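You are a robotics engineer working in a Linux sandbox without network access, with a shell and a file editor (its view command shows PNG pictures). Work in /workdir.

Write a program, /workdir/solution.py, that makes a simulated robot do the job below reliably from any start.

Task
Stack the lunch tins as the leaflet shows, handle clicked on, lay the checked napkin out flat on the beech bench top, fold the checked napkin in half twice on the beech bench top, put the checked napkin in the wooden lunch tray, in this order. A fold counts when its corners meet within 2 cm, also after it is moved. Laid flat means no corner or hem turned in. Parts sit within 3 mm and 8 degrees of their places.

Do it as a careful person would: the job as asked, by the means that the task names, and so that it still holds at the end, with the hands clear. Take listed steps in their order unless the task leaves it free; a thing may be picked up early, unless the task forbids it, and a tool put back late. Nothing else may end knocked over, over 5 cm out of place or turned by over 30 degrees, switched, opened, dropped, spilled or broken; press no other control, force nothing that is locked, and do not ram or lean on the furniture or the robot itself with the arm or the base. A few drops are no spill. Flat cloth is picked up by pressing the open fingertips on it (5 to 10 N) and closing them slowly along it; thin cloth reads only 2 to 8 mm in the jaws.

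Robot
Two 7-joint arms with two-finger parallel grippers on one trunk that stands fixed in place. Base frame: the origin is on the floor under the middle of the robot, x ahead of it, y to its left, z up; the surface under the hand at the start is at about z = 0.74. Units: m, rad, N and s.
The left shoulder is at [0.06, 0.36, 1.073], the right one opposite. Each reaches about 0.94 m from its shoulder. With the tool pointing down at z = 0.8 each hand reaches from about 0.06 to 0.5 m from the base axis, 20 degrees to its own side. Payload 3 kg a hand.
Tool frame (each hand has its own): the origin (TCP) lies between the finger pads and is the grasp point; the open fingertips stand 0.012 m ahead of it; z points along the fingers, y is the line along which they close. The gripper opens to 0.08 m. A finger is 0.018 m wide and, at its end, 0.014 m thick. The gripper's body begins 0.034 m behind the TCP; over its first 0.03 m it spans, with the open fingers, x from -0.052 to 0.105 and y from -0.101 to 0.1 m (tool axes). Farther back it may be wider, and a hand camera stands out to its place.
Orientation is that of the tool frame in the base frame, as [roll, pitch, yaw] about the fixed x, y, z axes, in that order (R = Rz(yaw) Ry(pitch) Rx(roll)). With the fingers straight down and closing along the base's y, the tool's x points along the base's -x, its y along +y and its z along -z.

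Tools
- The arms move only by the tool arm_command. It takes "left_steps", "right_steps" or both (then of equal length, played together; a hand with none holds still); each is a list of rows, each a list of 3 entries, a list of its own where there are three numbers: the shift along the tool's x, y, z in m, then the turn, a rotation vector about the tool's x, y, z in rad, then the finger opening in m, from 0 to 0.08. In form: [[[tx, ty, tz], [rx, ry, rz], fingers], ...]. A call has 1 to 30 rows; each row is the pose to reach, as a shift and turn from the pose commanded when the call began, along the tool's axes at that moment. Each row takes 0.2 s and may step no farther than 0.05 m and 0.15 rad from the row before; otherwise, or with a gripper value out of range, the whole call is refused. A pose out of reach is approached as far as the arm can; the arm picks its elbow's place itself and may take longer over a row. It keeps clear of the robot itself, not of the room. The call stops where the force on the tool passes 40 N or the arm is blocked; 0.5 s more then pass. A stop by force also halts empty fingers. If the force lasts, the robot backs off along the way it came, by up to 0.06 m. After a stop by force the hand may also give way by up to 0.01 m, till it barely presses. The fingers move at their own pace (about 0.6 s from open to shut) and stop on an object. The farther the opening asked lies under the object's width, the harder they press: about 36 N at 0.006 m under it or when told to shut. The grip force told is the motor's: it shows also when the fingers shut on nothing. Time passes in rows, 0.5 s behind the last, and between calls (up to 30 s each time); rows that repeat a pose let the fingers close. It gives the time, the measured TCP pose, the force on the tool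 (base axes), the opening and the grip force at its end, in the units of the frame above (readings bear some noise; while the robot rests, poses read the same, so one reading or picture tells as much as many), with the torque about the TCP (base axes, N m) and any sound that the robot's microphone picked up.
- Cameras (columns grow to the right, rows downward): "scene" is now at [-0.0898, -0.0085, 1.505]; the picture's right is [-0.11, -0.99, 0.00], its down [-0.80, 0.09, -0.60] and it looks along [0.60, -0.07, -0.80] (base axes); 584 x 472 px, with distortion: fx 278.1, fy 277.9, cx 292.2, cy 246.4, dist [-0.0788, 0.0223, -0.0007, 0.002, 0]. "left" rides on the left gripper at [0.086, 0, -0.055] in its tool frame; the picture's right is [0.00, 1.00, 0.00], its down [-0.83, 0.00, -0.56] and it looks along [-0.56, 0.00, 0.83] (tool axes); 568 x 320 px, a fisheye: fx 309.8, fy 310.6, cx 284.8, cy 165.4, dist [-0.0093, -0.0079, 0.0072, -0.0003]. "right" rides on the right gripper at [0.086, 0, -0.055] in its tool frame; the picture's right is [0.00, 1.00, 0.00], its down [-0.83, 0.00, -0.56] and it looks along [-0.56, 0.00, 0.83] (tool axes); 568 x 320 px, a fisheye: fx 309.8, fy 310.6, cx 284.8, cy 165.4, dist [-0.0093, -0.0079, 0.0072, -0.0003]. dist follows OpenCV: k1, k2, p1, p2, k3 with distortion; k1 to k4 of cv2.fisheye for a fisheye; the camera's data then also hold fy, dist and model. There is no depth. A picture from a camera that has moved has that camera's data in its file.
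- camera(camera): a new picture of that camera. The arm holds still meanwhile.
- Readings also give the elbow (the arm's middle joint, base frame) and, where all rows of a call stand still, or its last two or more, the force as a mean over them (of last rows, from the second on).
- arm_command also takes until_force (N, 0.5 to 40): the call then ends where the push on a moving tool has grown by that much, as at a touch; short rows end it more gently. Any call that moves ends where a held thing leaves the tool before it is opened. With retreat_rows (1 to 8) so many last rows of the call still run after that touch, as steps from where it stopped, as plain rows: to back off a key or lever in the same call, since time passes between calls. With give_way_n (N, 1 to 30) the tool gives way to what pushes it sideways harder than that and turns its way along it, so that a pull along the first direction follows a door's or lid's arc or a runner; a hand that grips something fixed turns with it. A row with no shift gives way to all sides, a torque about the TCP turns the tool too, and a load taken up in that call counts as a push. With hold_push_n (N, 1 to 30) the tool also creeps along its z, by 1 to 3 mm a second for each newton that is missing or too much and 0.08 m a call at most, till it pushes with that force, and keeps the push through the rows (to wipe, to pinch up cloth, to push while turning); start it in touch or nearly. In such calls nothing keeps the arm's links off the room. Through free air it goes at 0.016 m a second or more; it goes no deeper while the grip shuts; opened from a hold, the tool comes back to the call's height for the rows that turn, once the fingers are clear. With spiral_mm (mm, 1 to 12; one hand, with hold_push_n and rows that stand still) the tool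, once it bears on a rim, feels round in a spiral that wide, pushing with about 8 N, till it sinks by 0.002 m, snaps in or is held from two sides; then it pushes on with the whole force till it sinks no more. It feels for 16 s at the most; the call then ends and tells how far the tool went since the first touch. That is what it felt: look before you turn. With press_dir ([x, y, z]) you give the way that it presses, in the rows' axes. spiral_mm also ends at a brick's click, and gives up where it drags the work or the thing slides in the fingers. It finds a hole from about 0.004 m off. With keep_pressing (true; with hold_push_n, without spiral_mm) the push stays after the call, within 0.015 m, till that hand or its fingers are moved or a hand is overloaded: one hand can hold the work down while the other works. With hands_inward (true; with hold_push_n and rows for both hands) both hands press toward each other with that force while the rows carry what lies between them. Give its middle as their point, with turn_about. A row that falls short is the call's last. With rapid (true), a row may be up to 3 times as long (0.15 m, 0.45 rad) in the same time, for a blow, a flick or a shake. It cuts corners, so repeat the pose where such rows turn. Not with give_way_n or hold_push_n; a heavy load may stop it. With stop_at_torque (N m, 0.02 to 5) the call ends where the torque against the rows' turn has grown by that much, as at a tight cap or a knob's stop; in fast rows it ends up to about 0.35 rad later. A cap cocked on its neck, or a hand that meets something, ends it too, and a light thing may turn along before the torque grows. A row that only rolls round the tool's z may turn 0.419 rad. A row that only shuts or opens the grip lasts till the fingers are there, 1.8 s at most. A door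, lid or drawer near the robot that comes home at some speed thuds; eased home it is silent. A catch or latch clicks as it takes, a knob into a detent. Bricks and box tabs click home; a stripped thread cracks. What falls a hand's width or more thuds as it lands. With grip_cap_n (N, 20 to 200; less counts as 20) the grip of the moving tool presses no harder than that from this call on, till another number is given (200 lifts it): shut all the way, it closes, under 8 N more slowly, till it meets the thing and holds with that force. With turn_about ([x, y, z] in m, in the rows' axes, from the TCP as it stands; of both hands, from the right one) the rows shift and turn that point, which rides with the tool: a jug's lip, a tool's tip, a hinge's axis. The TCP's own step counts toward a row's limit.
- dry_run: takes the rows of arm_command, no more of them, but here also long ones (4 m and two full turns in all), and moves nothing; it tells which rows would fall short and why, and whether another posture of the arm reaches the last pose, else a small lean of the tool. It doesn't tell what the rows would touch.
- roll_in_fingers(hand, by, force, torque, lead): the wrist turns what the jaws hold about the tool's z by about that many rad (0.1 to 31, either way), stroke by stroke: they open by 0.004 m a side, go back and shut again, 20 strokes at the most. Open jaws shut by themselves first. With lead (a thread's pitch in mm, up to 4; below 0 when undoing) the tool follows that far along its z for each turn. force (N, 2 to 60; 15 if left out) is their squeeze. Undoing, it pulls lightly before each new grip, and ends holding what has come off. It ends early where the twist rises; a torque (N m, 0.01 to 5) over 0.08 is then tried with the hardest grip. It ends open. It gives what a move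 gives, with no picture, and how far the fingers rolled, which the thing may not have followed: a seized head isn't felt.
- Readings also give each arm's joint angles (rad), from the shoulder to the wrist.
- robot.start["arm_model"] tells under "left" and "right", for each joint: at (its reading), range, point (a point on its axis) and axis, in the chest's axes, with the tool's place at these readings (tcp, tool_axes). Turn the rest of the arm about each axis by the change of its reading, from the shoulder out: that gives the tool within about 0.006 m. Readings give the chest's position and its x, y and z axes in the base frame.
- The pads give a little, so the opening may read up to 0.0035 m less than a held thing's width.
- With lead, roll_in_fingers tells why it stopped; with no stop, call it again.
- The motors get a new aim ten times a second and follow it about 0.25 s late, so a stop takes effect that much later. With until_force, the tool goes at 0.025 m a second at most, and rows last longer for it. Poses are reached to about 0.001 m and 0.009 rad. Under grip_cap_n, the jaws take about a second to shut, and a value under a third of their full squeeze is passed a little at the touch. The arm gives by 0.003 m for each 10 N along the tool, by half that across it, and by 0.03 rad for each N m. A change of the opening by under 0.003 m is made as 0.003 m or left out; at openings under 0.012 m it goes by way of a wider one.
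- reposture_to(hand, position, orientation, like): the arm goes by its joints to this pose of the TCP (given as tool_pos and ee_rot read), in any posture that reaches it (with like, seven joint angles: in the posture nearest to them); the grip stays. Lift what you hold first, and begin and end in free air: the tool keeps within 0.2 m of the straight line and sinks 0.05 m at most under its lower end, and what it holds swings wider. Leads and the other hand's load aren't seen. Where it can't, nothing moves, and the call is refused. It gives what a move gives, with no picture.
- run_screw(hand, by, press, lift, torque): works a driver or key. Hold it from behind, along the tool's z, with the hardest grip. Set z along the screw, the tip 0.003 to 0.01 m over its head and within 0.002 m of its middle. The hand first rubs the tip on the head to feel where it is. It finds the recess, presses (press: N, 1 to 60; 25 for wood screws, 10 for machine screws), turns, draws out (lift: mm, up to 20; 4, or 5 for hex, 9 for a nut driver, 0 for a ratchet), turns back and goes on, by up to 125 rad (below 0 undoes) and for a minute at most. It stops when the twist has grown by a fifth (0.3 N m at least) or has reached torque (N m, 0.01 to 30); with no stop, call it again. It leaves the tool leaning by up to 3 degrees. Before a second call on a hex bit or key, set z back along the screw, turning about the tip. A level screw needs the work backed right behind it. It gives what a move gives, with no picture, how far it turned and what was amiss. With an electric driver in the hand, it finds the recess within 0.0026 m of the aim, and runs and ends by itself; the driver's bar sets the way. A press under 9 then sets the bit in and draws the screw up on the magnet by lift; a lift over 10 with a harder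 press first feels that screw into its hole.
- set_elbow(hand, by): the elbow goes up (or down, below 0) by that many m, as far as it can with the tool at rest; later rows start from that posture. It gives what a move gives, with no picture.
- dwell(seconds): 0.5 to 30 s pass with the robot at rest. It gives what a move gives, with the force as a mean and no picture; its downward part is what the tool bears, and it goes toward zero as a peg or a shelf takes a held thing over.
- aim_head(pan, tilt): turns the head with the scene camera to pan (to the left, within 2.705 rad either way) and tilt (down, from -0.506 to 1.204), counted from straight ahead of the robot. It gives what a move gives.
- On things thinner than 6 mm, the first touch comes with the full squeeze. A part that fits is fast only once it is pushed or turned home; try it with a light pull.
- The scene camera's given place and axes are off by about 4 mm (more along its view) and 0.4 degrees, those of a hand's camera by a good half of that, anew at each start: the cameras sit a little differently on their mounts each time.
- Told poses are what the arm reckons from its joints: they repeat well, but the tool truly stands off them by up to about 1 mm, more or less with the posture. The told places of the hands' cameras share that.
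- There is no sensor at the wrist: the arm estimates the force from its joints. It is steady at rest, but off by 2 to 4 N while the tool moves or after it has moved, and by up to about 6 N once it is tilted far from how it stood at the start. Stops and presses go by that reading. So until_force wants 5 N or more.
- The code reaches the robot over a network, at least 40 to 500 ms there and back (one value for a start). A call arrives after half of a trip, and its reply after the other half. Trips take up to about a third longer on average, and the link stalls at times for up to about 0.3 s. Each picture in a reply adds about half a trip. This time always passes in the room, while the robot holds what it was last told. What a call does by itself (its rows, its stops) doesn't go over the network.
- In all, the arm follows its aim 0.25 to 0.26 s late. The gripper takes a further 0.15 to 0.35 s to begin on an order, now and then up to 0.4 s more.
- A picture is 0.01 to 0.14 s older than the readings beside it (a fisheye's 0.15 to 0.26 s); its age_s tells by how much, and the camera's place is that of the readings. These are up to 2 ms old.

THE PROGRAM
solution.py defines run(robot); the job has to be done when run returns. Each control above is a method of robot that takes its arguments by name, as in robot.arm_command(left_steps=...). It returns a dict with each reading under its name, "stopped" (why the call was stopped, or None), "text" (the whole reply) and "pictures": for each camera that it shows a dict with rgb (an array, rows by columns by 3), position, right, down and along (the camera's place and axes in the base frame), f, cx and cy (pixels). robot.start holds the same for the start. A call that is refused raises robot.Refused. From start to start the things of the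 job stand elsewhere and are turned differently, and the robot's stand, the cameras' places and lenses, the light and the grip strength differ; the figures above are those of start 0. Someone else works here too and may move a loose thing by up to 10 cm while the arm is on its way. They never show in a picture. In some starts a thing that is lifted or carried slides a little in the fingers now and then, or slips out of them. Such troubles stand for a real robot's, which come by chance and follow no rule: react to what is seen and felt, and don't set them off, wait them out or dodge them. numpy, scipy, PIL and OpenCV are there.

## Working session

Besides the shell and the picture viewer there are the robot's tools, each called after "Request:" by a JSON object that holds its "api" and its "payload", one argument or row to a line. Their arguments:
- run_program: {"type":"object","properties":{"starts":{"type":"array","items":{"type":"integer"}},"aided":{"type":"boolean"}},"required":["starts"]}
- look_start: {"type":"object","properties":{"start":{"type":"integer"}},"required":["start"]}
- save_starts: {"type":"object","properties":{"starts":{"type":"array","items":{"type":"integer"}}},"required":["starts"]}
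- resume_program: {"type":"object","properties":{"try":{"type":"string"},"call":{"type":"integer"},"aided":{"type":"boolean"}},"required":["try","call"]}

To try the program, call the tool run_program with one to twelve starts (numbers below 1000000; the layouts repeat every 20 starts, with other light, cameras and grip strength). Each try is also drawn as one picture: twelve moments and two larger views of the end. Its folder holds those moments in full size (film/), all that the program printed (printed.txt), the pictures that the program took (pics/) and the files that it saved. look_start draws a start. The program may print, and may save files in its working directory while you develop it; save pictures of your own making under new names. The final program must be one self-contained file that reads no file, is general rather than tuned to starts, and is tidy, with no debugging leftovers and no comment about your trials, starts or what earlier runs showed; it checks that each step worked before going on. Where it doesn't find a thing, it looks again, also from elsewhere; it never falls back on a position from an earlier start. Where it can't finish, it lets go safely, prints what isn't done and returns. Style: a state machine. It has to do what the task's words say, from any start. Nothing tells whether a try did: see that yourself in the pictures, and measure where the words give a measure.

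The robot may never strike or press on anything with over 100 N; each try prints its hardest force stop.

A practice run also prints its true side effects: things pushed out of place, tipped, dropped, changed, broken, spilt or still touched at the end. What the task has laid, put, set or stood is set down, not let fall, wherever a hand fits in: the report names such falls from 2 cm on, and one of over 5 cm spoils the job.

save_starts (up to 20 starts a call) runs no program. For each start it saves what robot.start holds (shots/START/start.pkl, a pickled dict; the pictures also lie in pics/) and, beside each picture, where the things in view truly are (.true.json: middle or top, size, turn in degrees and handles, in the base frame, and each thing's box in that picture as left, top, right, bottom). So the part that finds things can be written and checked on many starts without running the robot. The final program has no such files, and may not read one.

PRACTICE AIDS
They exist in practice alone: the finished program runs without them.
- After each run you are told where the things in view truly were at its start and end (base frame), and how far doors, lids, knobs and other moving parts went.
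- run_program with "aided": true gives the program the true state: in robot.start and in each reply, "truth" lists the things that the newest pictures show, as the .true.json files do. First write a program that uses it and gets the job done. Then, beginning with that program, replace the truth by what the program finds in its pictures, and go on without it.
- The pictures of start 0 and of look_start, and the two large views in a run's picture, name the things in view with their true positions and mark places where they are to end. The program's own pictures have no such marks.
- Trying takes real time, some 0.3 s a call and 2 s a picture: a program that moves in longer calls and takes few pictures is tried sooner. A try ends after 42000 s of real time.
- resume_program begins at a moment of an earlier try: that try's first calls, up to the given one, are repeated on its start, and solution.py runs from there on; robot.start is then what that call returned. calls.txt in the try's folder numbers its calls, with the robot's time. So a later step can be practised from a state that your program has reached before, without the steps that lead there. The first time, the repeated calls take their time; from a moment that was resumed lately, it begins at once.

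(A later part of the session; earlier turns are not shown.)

View /workdir/dev/a.png

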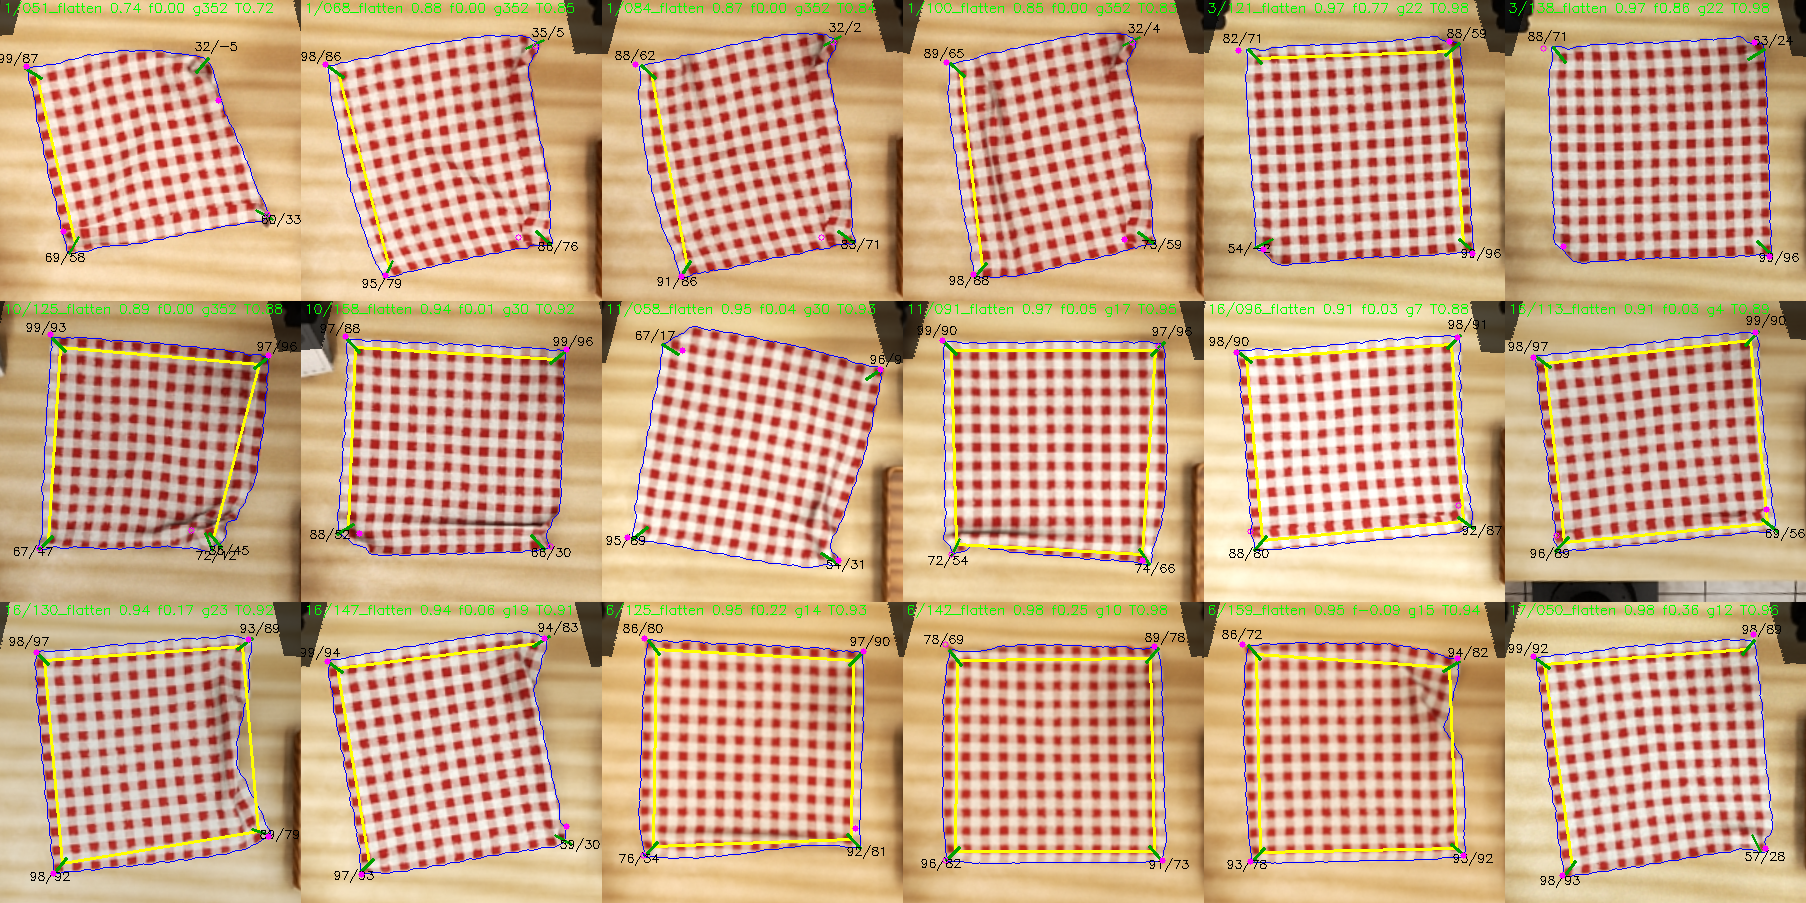

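```bash
cd /workdir; wc -l dev/*.py; ls
```

```text
    35 dev/dbg.py
    12 dev/ed.py
   143 dev/exp1.py
    25 dev/layouts.py
    53 dev/lib0.py
    15 dev/m.py
    16 dev/mont.py
   370 dev/old_p6_v1.py
   438 dev/old_p7_v2.py
   548 dev/old_p7_v3.py
   250 dev/p1_core.py
    99 dev/p2_arms.py
   117 dev/p3_room.py
   212 dev/p4_partsee.py
   312 dev/p5_tins.py
   171 dev/p6_clothsee.py
   559 dev/p7_napkin.py
    73 dev/p8_tray.py
   116 dev/p9_job.py
    19 dev/t_bias.py
     3 dev/t_d.py
    25 dev/t_dims.py
    18 dev/t_find.py
     8 dev/t_fit.py
     6 dev/t_h2.py
    13 dev/t_h3.py
    11 dev/t_h4.py
    18 dev/t_h5.py
     9 dev/t_handle.py
     6 dev/t_heap.py
    19 dev/t_held.py
    24 dev/t_hem.py
    27 dev/t_inhand.py
    13 dev/t_leaf.py
    30 dev/t_lid2.py
    43 dev/t_mock.py
    10 dev/t_pair.py
    18 dev/t_plan.py
    15 dev/t_plan2.py
     7 dev/t_raw.py
    24 dev/t_room.py
     3 dev/t_seg.py
     7 dev/t_show.py
     3 dev/t_show2.py
    13 dev/t_smoke.py
     9 dev/t_sv.py
     8 dev/t_tray.py
     8 dev/t_z.py
    51 dev/tl.py
    22 dev/vis.py
    33 dev/x_29.py
    33 dev/x_all.py
   177 dev/x_cloth2.py
   191 dev/x_cloth3.py
    35 dev/x_f1.py
    18 dev/x_f2.py
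    18 dev/x_f3.py
    15 dev/x_f4.py
    16 dev/x_f5.py
    25 dev/x_f6.py
    18 dev/x_k1.py
    67 dev/x_lib.py
    66 dev/x_nap.py
    13 dev/x_r1.py
    33 dev/x_survey.py
    64 dev/x_t1.py
    20 dev/x_t2.py
  4896 total
__pycache__
dev
pics
runs
shots
solution.py
start0
```

```bash
cd /workdir; cat dev/p7_napkin.py
```

```text
# ---------------------------------------------------------------- handling the napkin

ONE_LAYER = 0.0012
TWO_LAYERS = 0.0028
CLOSE_PITCH = 0.2
CLOSE_SPAN = 0.13
HALF = NAPKIN / 2
GATHER = 0.033
PACKET_GATHER = 0.037
PACKET_ROLL = 0.0018
RIDGE_OPENING = 0.045
STAGGER = 0.0
HEM_MARGIN = 0.025
RIDGE2 = 0.06
RIDGE2_FORCE = 8


@dataclass(frozen=True)
class Lay:
    """A way to lay down cloth that hangs from both hands; side tells which way across their line they draw it."""
    middle: np.ndarray
    angle: float
    side: int
    span: float
    length: float
    pitch: float = 0.0
    extra: float = 0.05
    drop: float = 0.007
    floor: float = BENCH_Z
    twist: float = 0.0

    @property
    def way(self):
        return across(heading(self.angle)) * self.side

    @property
    def end(self):
        return self.middle + self.way * (self.length - GATHER) / 2

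    def path(self):
        """How far behind its last place and how high the held edge is on its way down."""
        return ((self.length + self.extra, self.length + 0.027), (self.length - 0.02, self.length - 0.033),
                (0.035, 0.022 + self.drop), (0, self.drop))

    def stations(self):
        """Poses of the hands from where the cloth hangs free to where it lies with its middle in place."""
        return [{hand: pose.within_reach(hand, min(0.08 + 2.5 * up, 0.6)) for hand, pose in pair(
            self.end - self.way * back, self.angle, self.span, self.floor + FINGERTIP + up, 0.0, self.pitch, self.twist).items()}
            for back, up in self.path()]

    def footprint(self, width):
        return rectangle(self.middle - self.way * self.extra / 2, self.angle, width, self.length + GATHER + self.extra)

    def corners(self, width, way):
        """The left and right corner of the laid cloth's edge that faces a way."""
        return edge_toward(rectangle(self.middle, self.angle, width, self.length + GATHER)[::6], way)


def edge_toward(quad, way):
    """The left and right corner of a four-sided figure's edge that faces a way."""
    ends = sorted(np.argsort(quad @ way)[2:], key=lambda k: -quad[k, 1])
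    return [Corner(quad[k], unit(unit(quad[k - 1] - quad[k]) + unit(quad[k - 3] - quad[k])), np.pi / 2, 0) for k in ends]


class Napkin:
    """Lays the napkin out, folds it and puts it in the tray."""

    def __init__(self, arms, room):
        self.arms, self.room = arms, room
        board_edge = room.board.rim()[:, 1].min()
        self.site = vec(max(0.565, room.near + 0.24), min(board_edge - 0.25, room.right + 0.52))
        self.last_seen = self.site
        self.rest = Pose(vec(0.45, self.site[1] + 0.45, 1.1), -0.5)
        self.openings = 0
        self.folds = self.quad = None
        self.berth = self.plan_berth()

    # ------------------------------------------------------------ looking

    def glance(self, hand, at, half, cell=0.0012):
        return Cloth(Plan(self.arms.look(hand), at, half, self.room.level(at) + 0.002, cell))

    def look(self, at=None, distance=0.58):
        """The whole napkin from above; if it is cut off or missing, from other places too."""
        places = [self.last_seen if at is None else at, self.site, self.room.tray.centre, self.site + (-0.15, 0.15),
                  self.site + (0.15, 0.0)]
        cloth = None
        for attempt in range(7):
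            place = places.pop(0)
            views = (viewpoint(vec(place + (0.04 * distance, 0), BENCH_Z), distance, 0.0, slant)
                     for slant in (0.1, 0.2, 0.0, 0.3, 0.4, -0.1, 0.5))
            view, _ = best(views, lambda pose: pose.reach("right"), 0.01)
            self.arms.travel({"right": view, "left": self.rest}, self.room, leeway=0.2)
            cloth = self.glance("right", place, 0.55 * distance, distance / 400)
            if cloth.area and (not cloth.cut.any() or attempt >= 2):
                self.last_seen = cloth.middle
                return cloth
            if cloth.area:
                places.insert(0, cloth.middle + (0.02 * attempt, 0))
            distance = min(distance * 1.25, 0.62)
            if not places:
                break
        raise Trouble("the napkin is not to be seen")

    def close_look(self, hand, corner):
        """A corner as the hand that hovers over it sees it, and the cloth round it."""
        cloth = self.glance(hand, corner.tip, 0.12, 0.0008)
        near = [k for k in cloth.corners if dist(k.tip, corner.tip) < 0.03]
        return min(near, key=lambda k: dist(k.tip, corner.tip), default=corner), cloth

    # ------------------------------------------------------------ taking and laying

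    def holds(self, hand, least=ONE_LAYER):
        return self.arms.pose[hand].opening == 0 and least < self.arms.width(hand) < 0.03

    def press(self, grips, inward=None, force=8):
        """Set the open fingertips on the cloth and shut them; with inward, the inner finger stays put."""
        arms = self.arms
        arms.follow({hand: [grip.shifted(z=0.011), grip] for hand, grip in grips.items()}, ease=3)
        rows = {hand: [grip] * 4 + [grip.but(opening=0.0)] for hand, grip in grips.items()}
        if inward is not None:
            shares = 0.2, 0.4, 0.6, 0.8, 1, 1, 1, 1, 1
            rows = {hand: [grip] * 4 + [grip.but(opening=grip.opening * (1 - shut)).shifted(*inward * grip.opening * moved / 2)
                                        for shut, moved in zip(shares, (0, *shares))] for hand, grip in grips.items()}
        arms.play(rows, hold_push_n=force, grip_cap_n=25)
        if max(arms.width(hand) for hand in grips) > 0.008:
            arms.play({hand: [arms.pose[hand].but(opening=0.0)] * 3 for hand in grips})

    def pinch(self, grips, inward=None, force=8):
        """Take cloth off the bench and lift it a little; across an edge, one hand shuts after the other."""
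        arms = self.arms
        grips = {hand: grip.at_height(self.room.level(grip.point[:2]) + FINGERTIP + 0.003 + 0.009 * np.hypot(*grip.lean))
                 for hand, grip in grips.items()}
        arms.travel({hand: grip.shifted(z=0.085) for hand, grip in grips.items()}, self.room)
        arms.follow({hand: [grip.shifted(z=0.03)] for hand, grip in grips.items()})
        if inward is None or len(grips) == 1:
            self.press(grips, inward, force)
        else:
            self.press({"right": grips["right"]}, inward, force)
            slack = unit(grips["left"].point - grips["right"].point)[:2] * 0.004
            arms.play({"right": [arms.pose["right"].but(opening=0.0).shifted(*slack, 0.003)]})
            self.press({"left": grips["left"]}, inward, force)
        arms.play(arms.rows({hand: [arms.pose[hand].but(opening=0.0).shifted(z=z) for z in (0.015, 0.04)]
                             for hand in grips}, 0.13))
        return all(self.holds(hand) for hand in grips)

    def hem_grip(self, hand, spot, inward, yaw, gather=GATHER, thickness=0.0012):
        """A grip across an edge: one finger just outside it on the bench, the other on the cloth."""
        opening = gather + 0.011
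        roll = -thickness / (opening + 0.009) * across(inward)
        return Pose(vec(spot + inward * (gather - opening / 2), self.room.level(spot) + FINGERTIP),
                    nearest_angle(yaw, -SIDE[hand] * 1.2, 2 * np.pi), opening, roll)

    def tip_grip(self, hand, corner, side):
        """A grip across one hem of a corner, and the way in which it closes."""
        hem = corner.hem(side)
        return self.hem_grip(hand, corner.tip + hem * 0.016, -side * across(hem), bearing(hem)), -side * across(hem)

    def edge_grips(self, left, right, cloths=None):
        """Grips of both hands across the edge between two corners, the way they close, and the side the edge faces."""
        edge, length = unit(right.tip - left.tip), dist(right.tip, left.tip)
        side = np.sign(across(edge) @ (left.inward + right.inward))
        inward = across(edge) * side
        span, pitch, *fold = (length - 0.032, 0.0) if length > 0.25 else (CLOSE_SPAN, CLOSE_PITCH, PACKET_GATHER, PACKET_ROLL)
        grips = {}
        for hand, pose in pair((left.tip + right.tip) / 2, bearing(-edge), span, 0).items():
            spot = cloths[hand].edge_at(pose.point[:2], inward) if cloths else None
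            grips[hand] = self.hem_grip(hand, pose.point[:2] if spot is None else spot, inward, pose.yaw, *fold).pitched(pitch)
        return grips, inward, side

    def take_edge(self, left, right):
        """Both hands take an edge after a close look at its ends; gives the side it faces, or 0 if they missed."""
        grips = self.edge_grips(left, right)[0]
        apart = 0.05 * (dist(left.tip, right.tip) < 0.25)
        self.arms.travel({hand: grip.shifted(*-apart * heading(grip.yaw), 0.12) for hand, grip in grips.items()}, self.room)
        corners, cloths = zip(self.close_look("left", left), self.close_look("right", right))
        grips, inward, side = self.edge_grips(*corners, dict(zip(HANDS, cloths)))
        if self.pinch(grips, inward):
            return side
        self.put_back(HANDS)
        return 0

    def corner_grip(self, hand, corner, depth, opening):
        spot = corner.tip + corner.inward * depth
        return Pose(vec(spot, self.room.level(spot) + FINGERTIP), easy_yaw(hand, bearing(corner.inward)), opening)

    def release(self, hands, outward=(0.0, 0.0)):
        """Open the hands, with the inner fingers staying put, and lift them."""
        arms = self.arms
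        start = {hand: arms.pose[hand] for hand in hands}
        arms.play({hand: [pose.but(opening=0.034).shifted(*np.multiply(outward, by)) for by in (0, 0.008, 0.015)]
                   for hand, pose in start.items()})
        arms.follow({hand: [arms.pose[hand].shifted(z=z) for z in (0.03, 0.09)] for hand in hands}, leeway=0.2)

    def put_back(self, hands):
        """Set down what was only just lifted."""
        self.arms.follow({hand: [self.arms.pose[hand].shifted(z=-0.025)] for hand in hands}, ease=2)
        self.release(hands)

    def let_go(self):
        """After trouble: lower what is still held onto the free bench and open the hands."""
        arms = self.arms
        arms.pose = {hand: arms.measured(hand) for hand in HANDS}
        holding = [hand for hand in HANDS if self.holds(hand)]
        for hand in HANDS:
            if hand not in holding:
                pose = arms.pose[hand].but(opening=0.04)
                aside = Pose(vec(0.45, self.site[1] + 0.45 * SIDE[hand], 1.1), -0.5 * SIDE[hand])
                arms.go(hand, pose, pose.at_height(max(pose.point[2], 1.0)), aside, leeway=1)
        if holding:
            shift = self.site - np.mean([arms.pose[hand].point[:2] for hand in holding], 0)
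            high = {hand: arms.pose[hand].at_height(max(arms.pose[hand].point[2], 1.0)) for hand in holding}
            low = {hand: pose.shifted(*shift) for hand, pose in high.items()}
            arms.follow({hand: [high[hand], low[hand], low[hand].at_height(0.8)] for hand in holding}, leeway=1)
            self.release(holding)
        self.last_seen = self.site

    def ease(self, lay):
        stations = lay.stations()
        between = {hand: stations[2][hand].toward(stations[1][hand], 0.15) for hand in HANDS}
        return min(self.room.ease(poses) for poses in stations + [between]) + 0.005

    def plan_lay(self, wishes, width, leeway=0.3, step=0.02, then=lambda lay: 1):
        """The lay nearest to a wished one that suits both arms and what follows, with the cloth on the free bench."""
        def margin(lay):
            gap = self.room.floor_gap(lay.footprint(width))
            for test in (then, self.ease):
                gap = gap - 0.02 if gap < -0.02 else min(gap, test(lay))
            return gap

        changes = product(np.arange(-4, 5) * step, np.arange(-4, 5) * step, np.arange(-2, 3) * leeway / 2)
        changes = sorted(changes, key=lambda c: np.hypot(c[0], c[1]) + 0.15 * abs(c[2]))
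        lay, ease = best((replace(wish, middle=wish.middle + (x, y), angle=wish.angle + twist)
                          for x, y, twist in changes for wish in wishes), margin)
        log('  plan', lay.middle, np.degrees(lay.angle), lay.side, ease)
        return lay

    def hoist(self, lay):
        """Lift the cloth in both hands till it hangs, and bring it to where the lay begins."""
        arms = self.arms
        first = lay.stations()[0]
        left, right = (arms.pose[hand].point for hand in HANDS)
        middle, span = (left + right) / 2, dist(left, right)
        angle = nearest_angle(bearing(left - right), np.pi / 2, 2 * np.pi)
        twist = arms.pose["right"].yaw - angle
        goal = (first["left"].point + first["right"].point) / 2
        top = max(goal[2], middle[2])
        route = [{hand: arms.pose[hand].at_height(middle[2] + min(0.14, top - middle[2])) for hand in HANDS}]
        for share in (0.25, 0.5, 0.75):
            z = min(top, route[0]["left"].point[2] + 0.5 * share)
            poses = pair(middle[:2] + (goal - middle)[:2] * share, angle + (lay.angle - angle) * share,
                         span + (lay.span - span) * share, z, 0.0, lay.pitch, twist + (lay.twist - twist) * share)
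            route.append({hand: pose.within_reach(hand, 0.4) for hand, pose in poses.items()})
        self.draw(route + [first])

    def draw(self, stations, **options):
        self.arms.follow({hand: [poses[hand] for poses in stations] for hand in HANDS}, leeway=0.03, **options)
        if not all(self.holds(hand) for hand in HANDS):
            raise Trouble("the napkin slipped")

    def lay(self, lay, hands=HANDS):
        """Let the cloth hang, draw it down onto its place, and open the hands."""
        self.hoist(lay)
        self.draw(lay.stations()[1:], ease=3)
        self.release(hands, lay.way)
        self.last_seen = lay.middle

    def spread(self, side, span, twist=0.0):
        """Lay the napkin out from the two neighbouring corners in the hands."""
        angle = np.pi / 2 + np.clip(-0.1 - self.site[1], 0, 0.2)
        self.lay(self.plan_lay([Lay(self.site, angle, side, span, NAPKIN - GATHER, extra=0.06, drop=0.018, twist=twist)], NAPKIN))

    # ------------------------------------------------------------ laying it flat

    def suits(self, hand, grip):
        return self.room.ease({hand: grip}) > -0.01 and grip.point[0] > self.room.near + 0.03

    def take_first_corner(self, cloth):
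        """The right hand takes a corner, or else any part; gives how its yaw differs from the corner's middle line."""
        corners = [k for k in cloth.corners if self.suits("right", self.corner_grip("right", k, 0.02, 0.05))]
        corners.sort(key=lambda k: 2 * (k.tip[1] - cloth.middle[1]) - k.grade)
        choice = max(self.openings - 1, 0) // 2 % (len(corners) + 1)
        self.openings += 1
        if choice == len(corners):
            grip = Pose(vec(cloth.middle, 0), 0.7 * self.openings % 2, 0.05)
            return 0.0 if self.pinch({"right": grip}) else None
        corner = corners[choice]
        self.arms.travel({"right": self.corner_grip("right", corner, 0.0, OPEN).shifted(z=0.15)}, self.room)
        corner, close = self.close_look("right", corner)
        layered = self.openings % 2 == 0
        for side in sorted((-1, 1), key=lambda s: -close.lies_flat_along(corner, -s)):
            grip, inward = self.tip_grip("right", corner, side)
            if layered:
                grip, inward = Pose(vec(corner.tip + corner.hem(side) * 0.02 + inward * 0.036, grip.point[2]), grip.yaw, 0.036), None
            if corner.grade > 0.3 and self.suits("right", grip):
                if self.pinch({"right": grip}, inward):
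                    return side * np.pi / 4
                self.put_back(["right"])
                break
        return 0.0 if self.pinch({"right": self.corner_grip("right", corner, 0.03, 0.06)}) else None

    def draw_out(self, twist):
        """Let the napkin hang from the right hand and draw it along the bench, so that its far corner comes last."""
        arms = self.arms
        start, end = vec(max(0.42, self.room.near + 0.11), self.site[1] + 0.17), self.site + (0.08, -0.33)
        way = unit(end - start)
        path = [Pose(vec(start + way * along, BENCH_Z + up), bearing(-way) + twist, 0.0).within_reach("right")
                for along, up in ((0.08, 0.45), (0.0, 0.51), (0.07, 0.41), (0.25, 0.35), (0.46, 0.17), (0.53, 0.13))]
        arms.go("right", arms.pose["right"].shifted(z=0.12), *path, leeway=0.05)
        if not self.holds("right"):
            raise Trouble("the napkin slipped")
        return start + way * 0.14, way

    def far_end(self, near, way):
        """The end of the drawn-out napkin, seen by the left hand."""
        view = viewpoint(vec(near, BENCH_Z), 0.34, bearing(way), 0.45).within_reach("left")
        self.arms.travel({"left": view}, self.room, leeway=0.1)
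        cloth = self.glance("left", near, 0.24)
        if not len(cloth.outline):
            raise Trouble("the napkin's far end is not to be seen")
        tip = cloth.outline[np.argmin(cloth.outline @ way)]
        ends = [k for k in cloth.corners if (k.tip - tip) @ way < 0.025 and k.inward @ way > 0.5]
        return max(ends, key=lambda k: k.grade, default=Corner(tip, way, np.pi / 2, 0))

    def take_diagonal(self, twist):
        """Get opposite corners into the hands; the right hand moves to the far end as long as that is too near."""
        arms = self.arms
        for regrasps in range(3):
            near, way = self.draw_out(twist)
            held = arms.pose["right"]
            for attempt in range(3):
                end = self.far_end(near, way)
                grip = self.corner_grip("left", end, 0.03 + 0.006 * attempt, 0.065)
                span = dist(grip.point, held.point)
                log('  span', span)
                if span < (0.375, 0.35, 0.3)[regrasps] or self.room.ease({"left": grip, "right": held}) < -0.01:
                    break
                if self.pinch({"left": grip}):
                    return twist, span
                self.release(["left"])
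            arms.follow({"left": [self.rest], "right": [held.shifted(*-way * 0.13).at_height(0.8)]}, leeway=0.1)
            self.release(["right"])
            grip, twist = self.corner_grip("right", end, 0.03, 0.06), 0.0
            if regrasps == 2 or not self.suits("right", grip) or not self.pinch({"right": grip}):
                break
        raise Trouble("no opposite corners were caught")

    def take_apex(self, lay):
        """The left hand takes the upper point of the triangle; gives the side to which its hem faces."""
        near = lay.middle - lay.way * 0.1
        held = self.arms.pose["right"]
        for attempt in range(3):
            view = viewpoint(vec(near, BENCH_Z), 0.3, bearing(held.point[:2] - near), 0.55).within_reach("left")
            self.arms.travel({"left": view}, self.room, leeway=0.1)
            corners = self.glance("left", near, 0.2).corners
            if not corners:
                break
            apex = max(corners, key=lambda k: 0.05 * k.grade - k.tip @ lay.way)
            side = max((-1, 1), key=lambda s: apex.hem(s) @ (held.point[:2] - apex.tip))
            grip, inward = self.tip_grip("left", apex, side)
            grip, ease = best([grip, grip.pitched(CLOSE_PITCH)], lambda g: self.room.ease({"left": g, "right": held}))
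            if ease < -0.01:
                break
            if self.pinch({"left": grip}, inward) and (attempt or not self.holds("left", TWO_LAYERS)):
                return -side
            self.put_back(["left"])
        raise Trouble("no second corner was caught")

    def open_up(self, cloth):
        """From a heap by way of a triangle to two neighbouring corners."""
        twist = self.take_first_corner(cloth)
        if twist is None:
            raise Trouble("the napkin was not caught")
        twist, span = self.take_diagonal(twist)
        span = min(span + 0.01, 0.43)
        wish = Lay(self.site + (0.006, 0), np.radians(80), -1, span, 0.235, CLOSE_PITCH, drop=0.035, twist=twist)
        lay = self.plan_lay([wish], span - 0.05, 0.1)
        self.lay(lay, ["left"])
        side = self.take_apex(lay)
        self.spread(side, 0.31, twist - side * np.pi / 4 if twist else 0.0)

    def lay_again(self, cloth):
        """Lay the napkin anew from its neatest hem; tells whether one was within reach."""
        def margin(ends):
            grips = self.edge_grips(*ends)[0]
            left, right = (grips[hand].point[:2] for hand in HANDS)
            return min(self.room.ease(grips), left[1] - right[1] + 0.1, self.room.floor_gap(np.array([left, right])) - 0.02)

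        for hem in cloth.hems():
            ends, ease = best((hem, hem[::-1]), margin, 1)
            if ease > -0.008:
                side = self.take_edge(*ends)
                if side:
                    self.spread(side, 0.316)
                return True
        return False

    def flatten(self):
        relays = 0
        for _ in range(9):
            cloth = self.look()
            match, lack = cloth.flatness()
            log('flat?', cloth.area / NAPKIN ** 2, match, lack, len(cloth.hems()))
            if match > 0.5 and lack < 0.013 + 0.002 * relays and cloth.area > 0.95 * NAPKIN ** 2:
                return cloth
            if cloth.area > 0.62 * NAPKIN ** 2 and relays < 4 and self.lay_again(cloth):
                relays += 1
            else:
                relays = 0
                self.open_up(cloth)
        raise Trouble("the napkin does not lie flat")

    # ------------------------------------------------------------ folding

    def astride(self, cloth, grips):
        """The grips moved, after a close look, onto the border between the checks that halves the cloth."""
        left, right = (grips[hand].point[:2] for hand in HANDS)
        along = unit(left - right)
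        way = across(along)
        self.arms.travel({hand: grip.shifted(*SIDE[hand] * along * 0.01, 0.1) for hand, grip in grips.items()}, self.room)
        spots = {hand: grip.point[:2] - SIDE[hand] * along * 0.015 for hand, grip in grips.items()}
        border = nearest_angle(0, np.angle(sum(np.exp(1j * cloth.phase(spot, way)) for spot in spots.values())))
        moved = {}
        for hand, spot in spots.items():
            beyond = nearest_angle(self.glance(hand, spot, 0.06, 0.0008).phase(spot, way) - border, 0, 2 * np.pi)
            log('  border', hand, nearest_angle(cloth.phase(spot, way) - border, 0, 2 * np.pi) / np.pi * CHECK * 1000, beyond / np.pi * CHECK * 1000)
            moved[hand] = grips[hand].shifted(*-way * CHECK * beyond / np.pi)
        return moved

    def fold_once(self, cloth):
        """Pinch a ridge along the middle, lift it so that the halves hang together, and lay them down."""
        def next_grips(lay):
            return self.room.ease(self.crosswise(lay.middle, lay.way, HALF))

        quad = cloth.quad()
        middles = (quad + np.roll(quad, 1, 0)) / 2
        lines = [((middles[k] + middles[k - 2]) / 2, nearest_angle(bearing(middles[k] - middles[k - 2]), np.pi / 2),
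                  dist(middles[k], middles[k - 2]) - 0.05) for k in (0, 1)]
        lines.sort(key=lambda line: abs(line[1] - np.pi / 2))
        line, _ = best(lines, lambda line: self.room.ease(pair(*line, BENCH_Z + FINGERTIP)), 0)
        wishes = [Lay(self.site, np.radians(angle), side, line[2], 0.155, extra=0.07) for angle in (150, 30) for side in (1, -1)]
        lay = self.plan_lay(wishes, NAPKIN, 0.2, then=next_grips)
        grips = self.astride(cloth, pair(*line, BENCH_Z + FINGERTIP, RIDGE_OPENING))
        grips = {hand: grip.shifted(*-lay.side * across(heading(line[1])) * STAGGER) for hand, grip in grips.items()}
        if not self.pinch(grips, force=10):
            self.put_back(HANDS)
            raise Trouble("the napkin's middle was not caught")
        self.lay(lay)
        self.folds = [lay.way]
        return self.folded(NAPKIN, HALF)

    def folded(self, length, width):
        """The folded napkin from above; it has to be neat and of that size."""
        cloth = self.look(distance=0.22 + 0.75 * length)
        quad = cloth.quad()
        if quad is not None:
            if dist(quad[0], quad[1]) < dist(quad[1], quad[2]):
                quad = np.roll(quad, 1, 0)
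            excess = np.linalg.norm(quad - np.roll(quad, -1, 0), axis=1) - (length, width, length, width)
            log('folded', np.int32(excess * 1000), cloth.area / (length * width))
            if -0.03 < excess.min() and excess.max() < 0.04 and cloth.area > 0.8 * length * width:
                self.quad = quad
                return cloth
        raise Trouble("the fold is not neat")

    @staticmethod
    def crosswise(middle, to_spine, width):
        """Grips of both hands on the line across the middle of the napkin that is folded once."""
        return pair(middle + to_spine * (HEM_MARGIN - 0.025) / 2, nearest_angle(bearing(to_spine), np.pi / 2),
                    width - 0.025 - HEM_MARGIN, BENCH_Z + FINGERTIP, RIDGE2, CLOSE_PITCH)

    def plan_packet(self, sides, to_left):
        """Where to lay the twice folded napkin, so that both its folds can be taken with the tray alongside."""
        later = replace(self.room, tray=self.berth)

        def beside_tray(lay):
            edges = (self.edge_grips(*lay.corners(HALF, way))[0] for way in (lay.way, to_left * heading(lay.angle)))
            return min(self.berth.gap(rectangle(lay.middle, lay.angle, HALF, HALF)).min() - 0.005, *map(later.ease, edges))

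        wishes = [Lay(self.site + (-0.02, 0.08), np.radians(angle), side, self.span(), 0.143, CLOSE_PITCH, 0.1)
                  for angle in (130, 40) for side in sides]
        return self.plan_lay(wishes, HALF, 0.15, 0.025, beside_tray)

    def span(self):
        return dist(*(self.arms.pose[hand].point for hand in HANDS))

    def hands_along(self, way):
        """1 if the left hand stands farther that way than the right, else -1."""
        return np.sign((self.arms.pose["left"].point - self.arms.pose["right"].point)[:2] @ way)

    def lay_packet(self, lay, held, to_left):
        """Lay down the twice folded napkin that hangs by one of its folds, and note where both folds then face."""
        self.lay(lay)
        self.folds = [lay.way if fold == held else to_left * heading(lay.angle) for fold in (0, 1)]
        self.part_hands()
        self.folded(HALF, HALF)

    def fold_twice(self, cloth):
        """The same across the middle of the strip."""
        middles = (self.quad + np.roll(self.quad, -1, 0))[::2] / 2
        to_spine = unit(middles[0] - middles[1])
        to_spine *= np.sign(to_spine @ self.folds[0])
        grips = self.astride(cloth, self.crosswise(middles.mean(0), to_spine, dist(*middles)))
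        if not self.pinch(grips, force=RIDGE2_FORCE):
            self.put_back(HANDS)
            raise Trouble("the napkin's middle was not caught")
        to_left = self.hands_along(to_spine)
        self.lay_packet(self.plan_packet((-1, 1), to_left), 1, to_left)

    def take_fold(self, fold):
        """Both hands take the napkin by its first (0) or second (1) fold; gives the side that this faces."""
        for _ in range(3):
            side = self.take_edge(*edge_toward(self.quad, self.folds[fold]))
            if side:
                return side, self.hands_along(self.folds[1 - fold])
            self.part_hands()
            self.folded(HALF, HALF)
        raise Trouble("the folded napkin was not caught")

    def even_out(self, fold):
        """Let the twice folded napkin hang by a fold, so that its layers fall into place, and lay it down again."""
        side, to_left = self.take_fold(fold)
        self.lay_packet(self.plan_packet([side], to_left), fold, to_left)

    def part_hands(self):
        apart = unit(self.arms.pose["left"].point - self.arms.pose["right"].point)[:2] * 0.04
        self.arms.follow({hand: [self.arms.pose[hand].shifted(*SIDE[hand] * apart, 0.12)] for hand in HANDS}, leeway=0.2)

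    # ------------------------------------------------------------ into the tray

    @staticmethod
    def tray_lay(tray):
        """A lay that draws the napkin's lower end in over the rim."""
        return Lay(tray.centre, tray.yaw + np.pi / 2, -1, CLOSE_SPAN, 0.14, CLOSE_PITCH, 0.09, floor=TRAY_FLOOR + 0.002)

    def plan_berth(self):
        """The place farthest to the right where both hands reach into the tray."""
        def margin(tray):
            gap = self.room.floor_gap(tray.rim(), tray=False) + 0.012
            return gap - 0.02 if gap < 0 else min(gap, self.ease(self.tray_lay(tray)))

        places = product(np.arange(-0.4, -0.2, 0.015), np.arange(0.44, 0.57, 0.015), (0.0, 0.2))
        berth, ease = best((Square(vec(x, y), yaw, TRAY_HALF) for y, x, yaw in places), margin, 0.01)
        log('  berth', berth.centre, berth.yaw, ease)
        return berth

    def put_in_tray(self, fold):
        self.last_seen = self.quad.mean(0)
        self.folded(HALF, HALF)
        side, to_left = self.take_fold(fold)
        self.lay_packet(self.tray_lay(self.room.tray), fold, to_left)

    def check_in_tray(self):
        self.last_seen = self.room.tray.centre
        self.folded(HALF, HALF)
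        if self.room.tray.gap(self.quad).max() > 0:
            raise Trouble("the napkin is not inside the tray")
```

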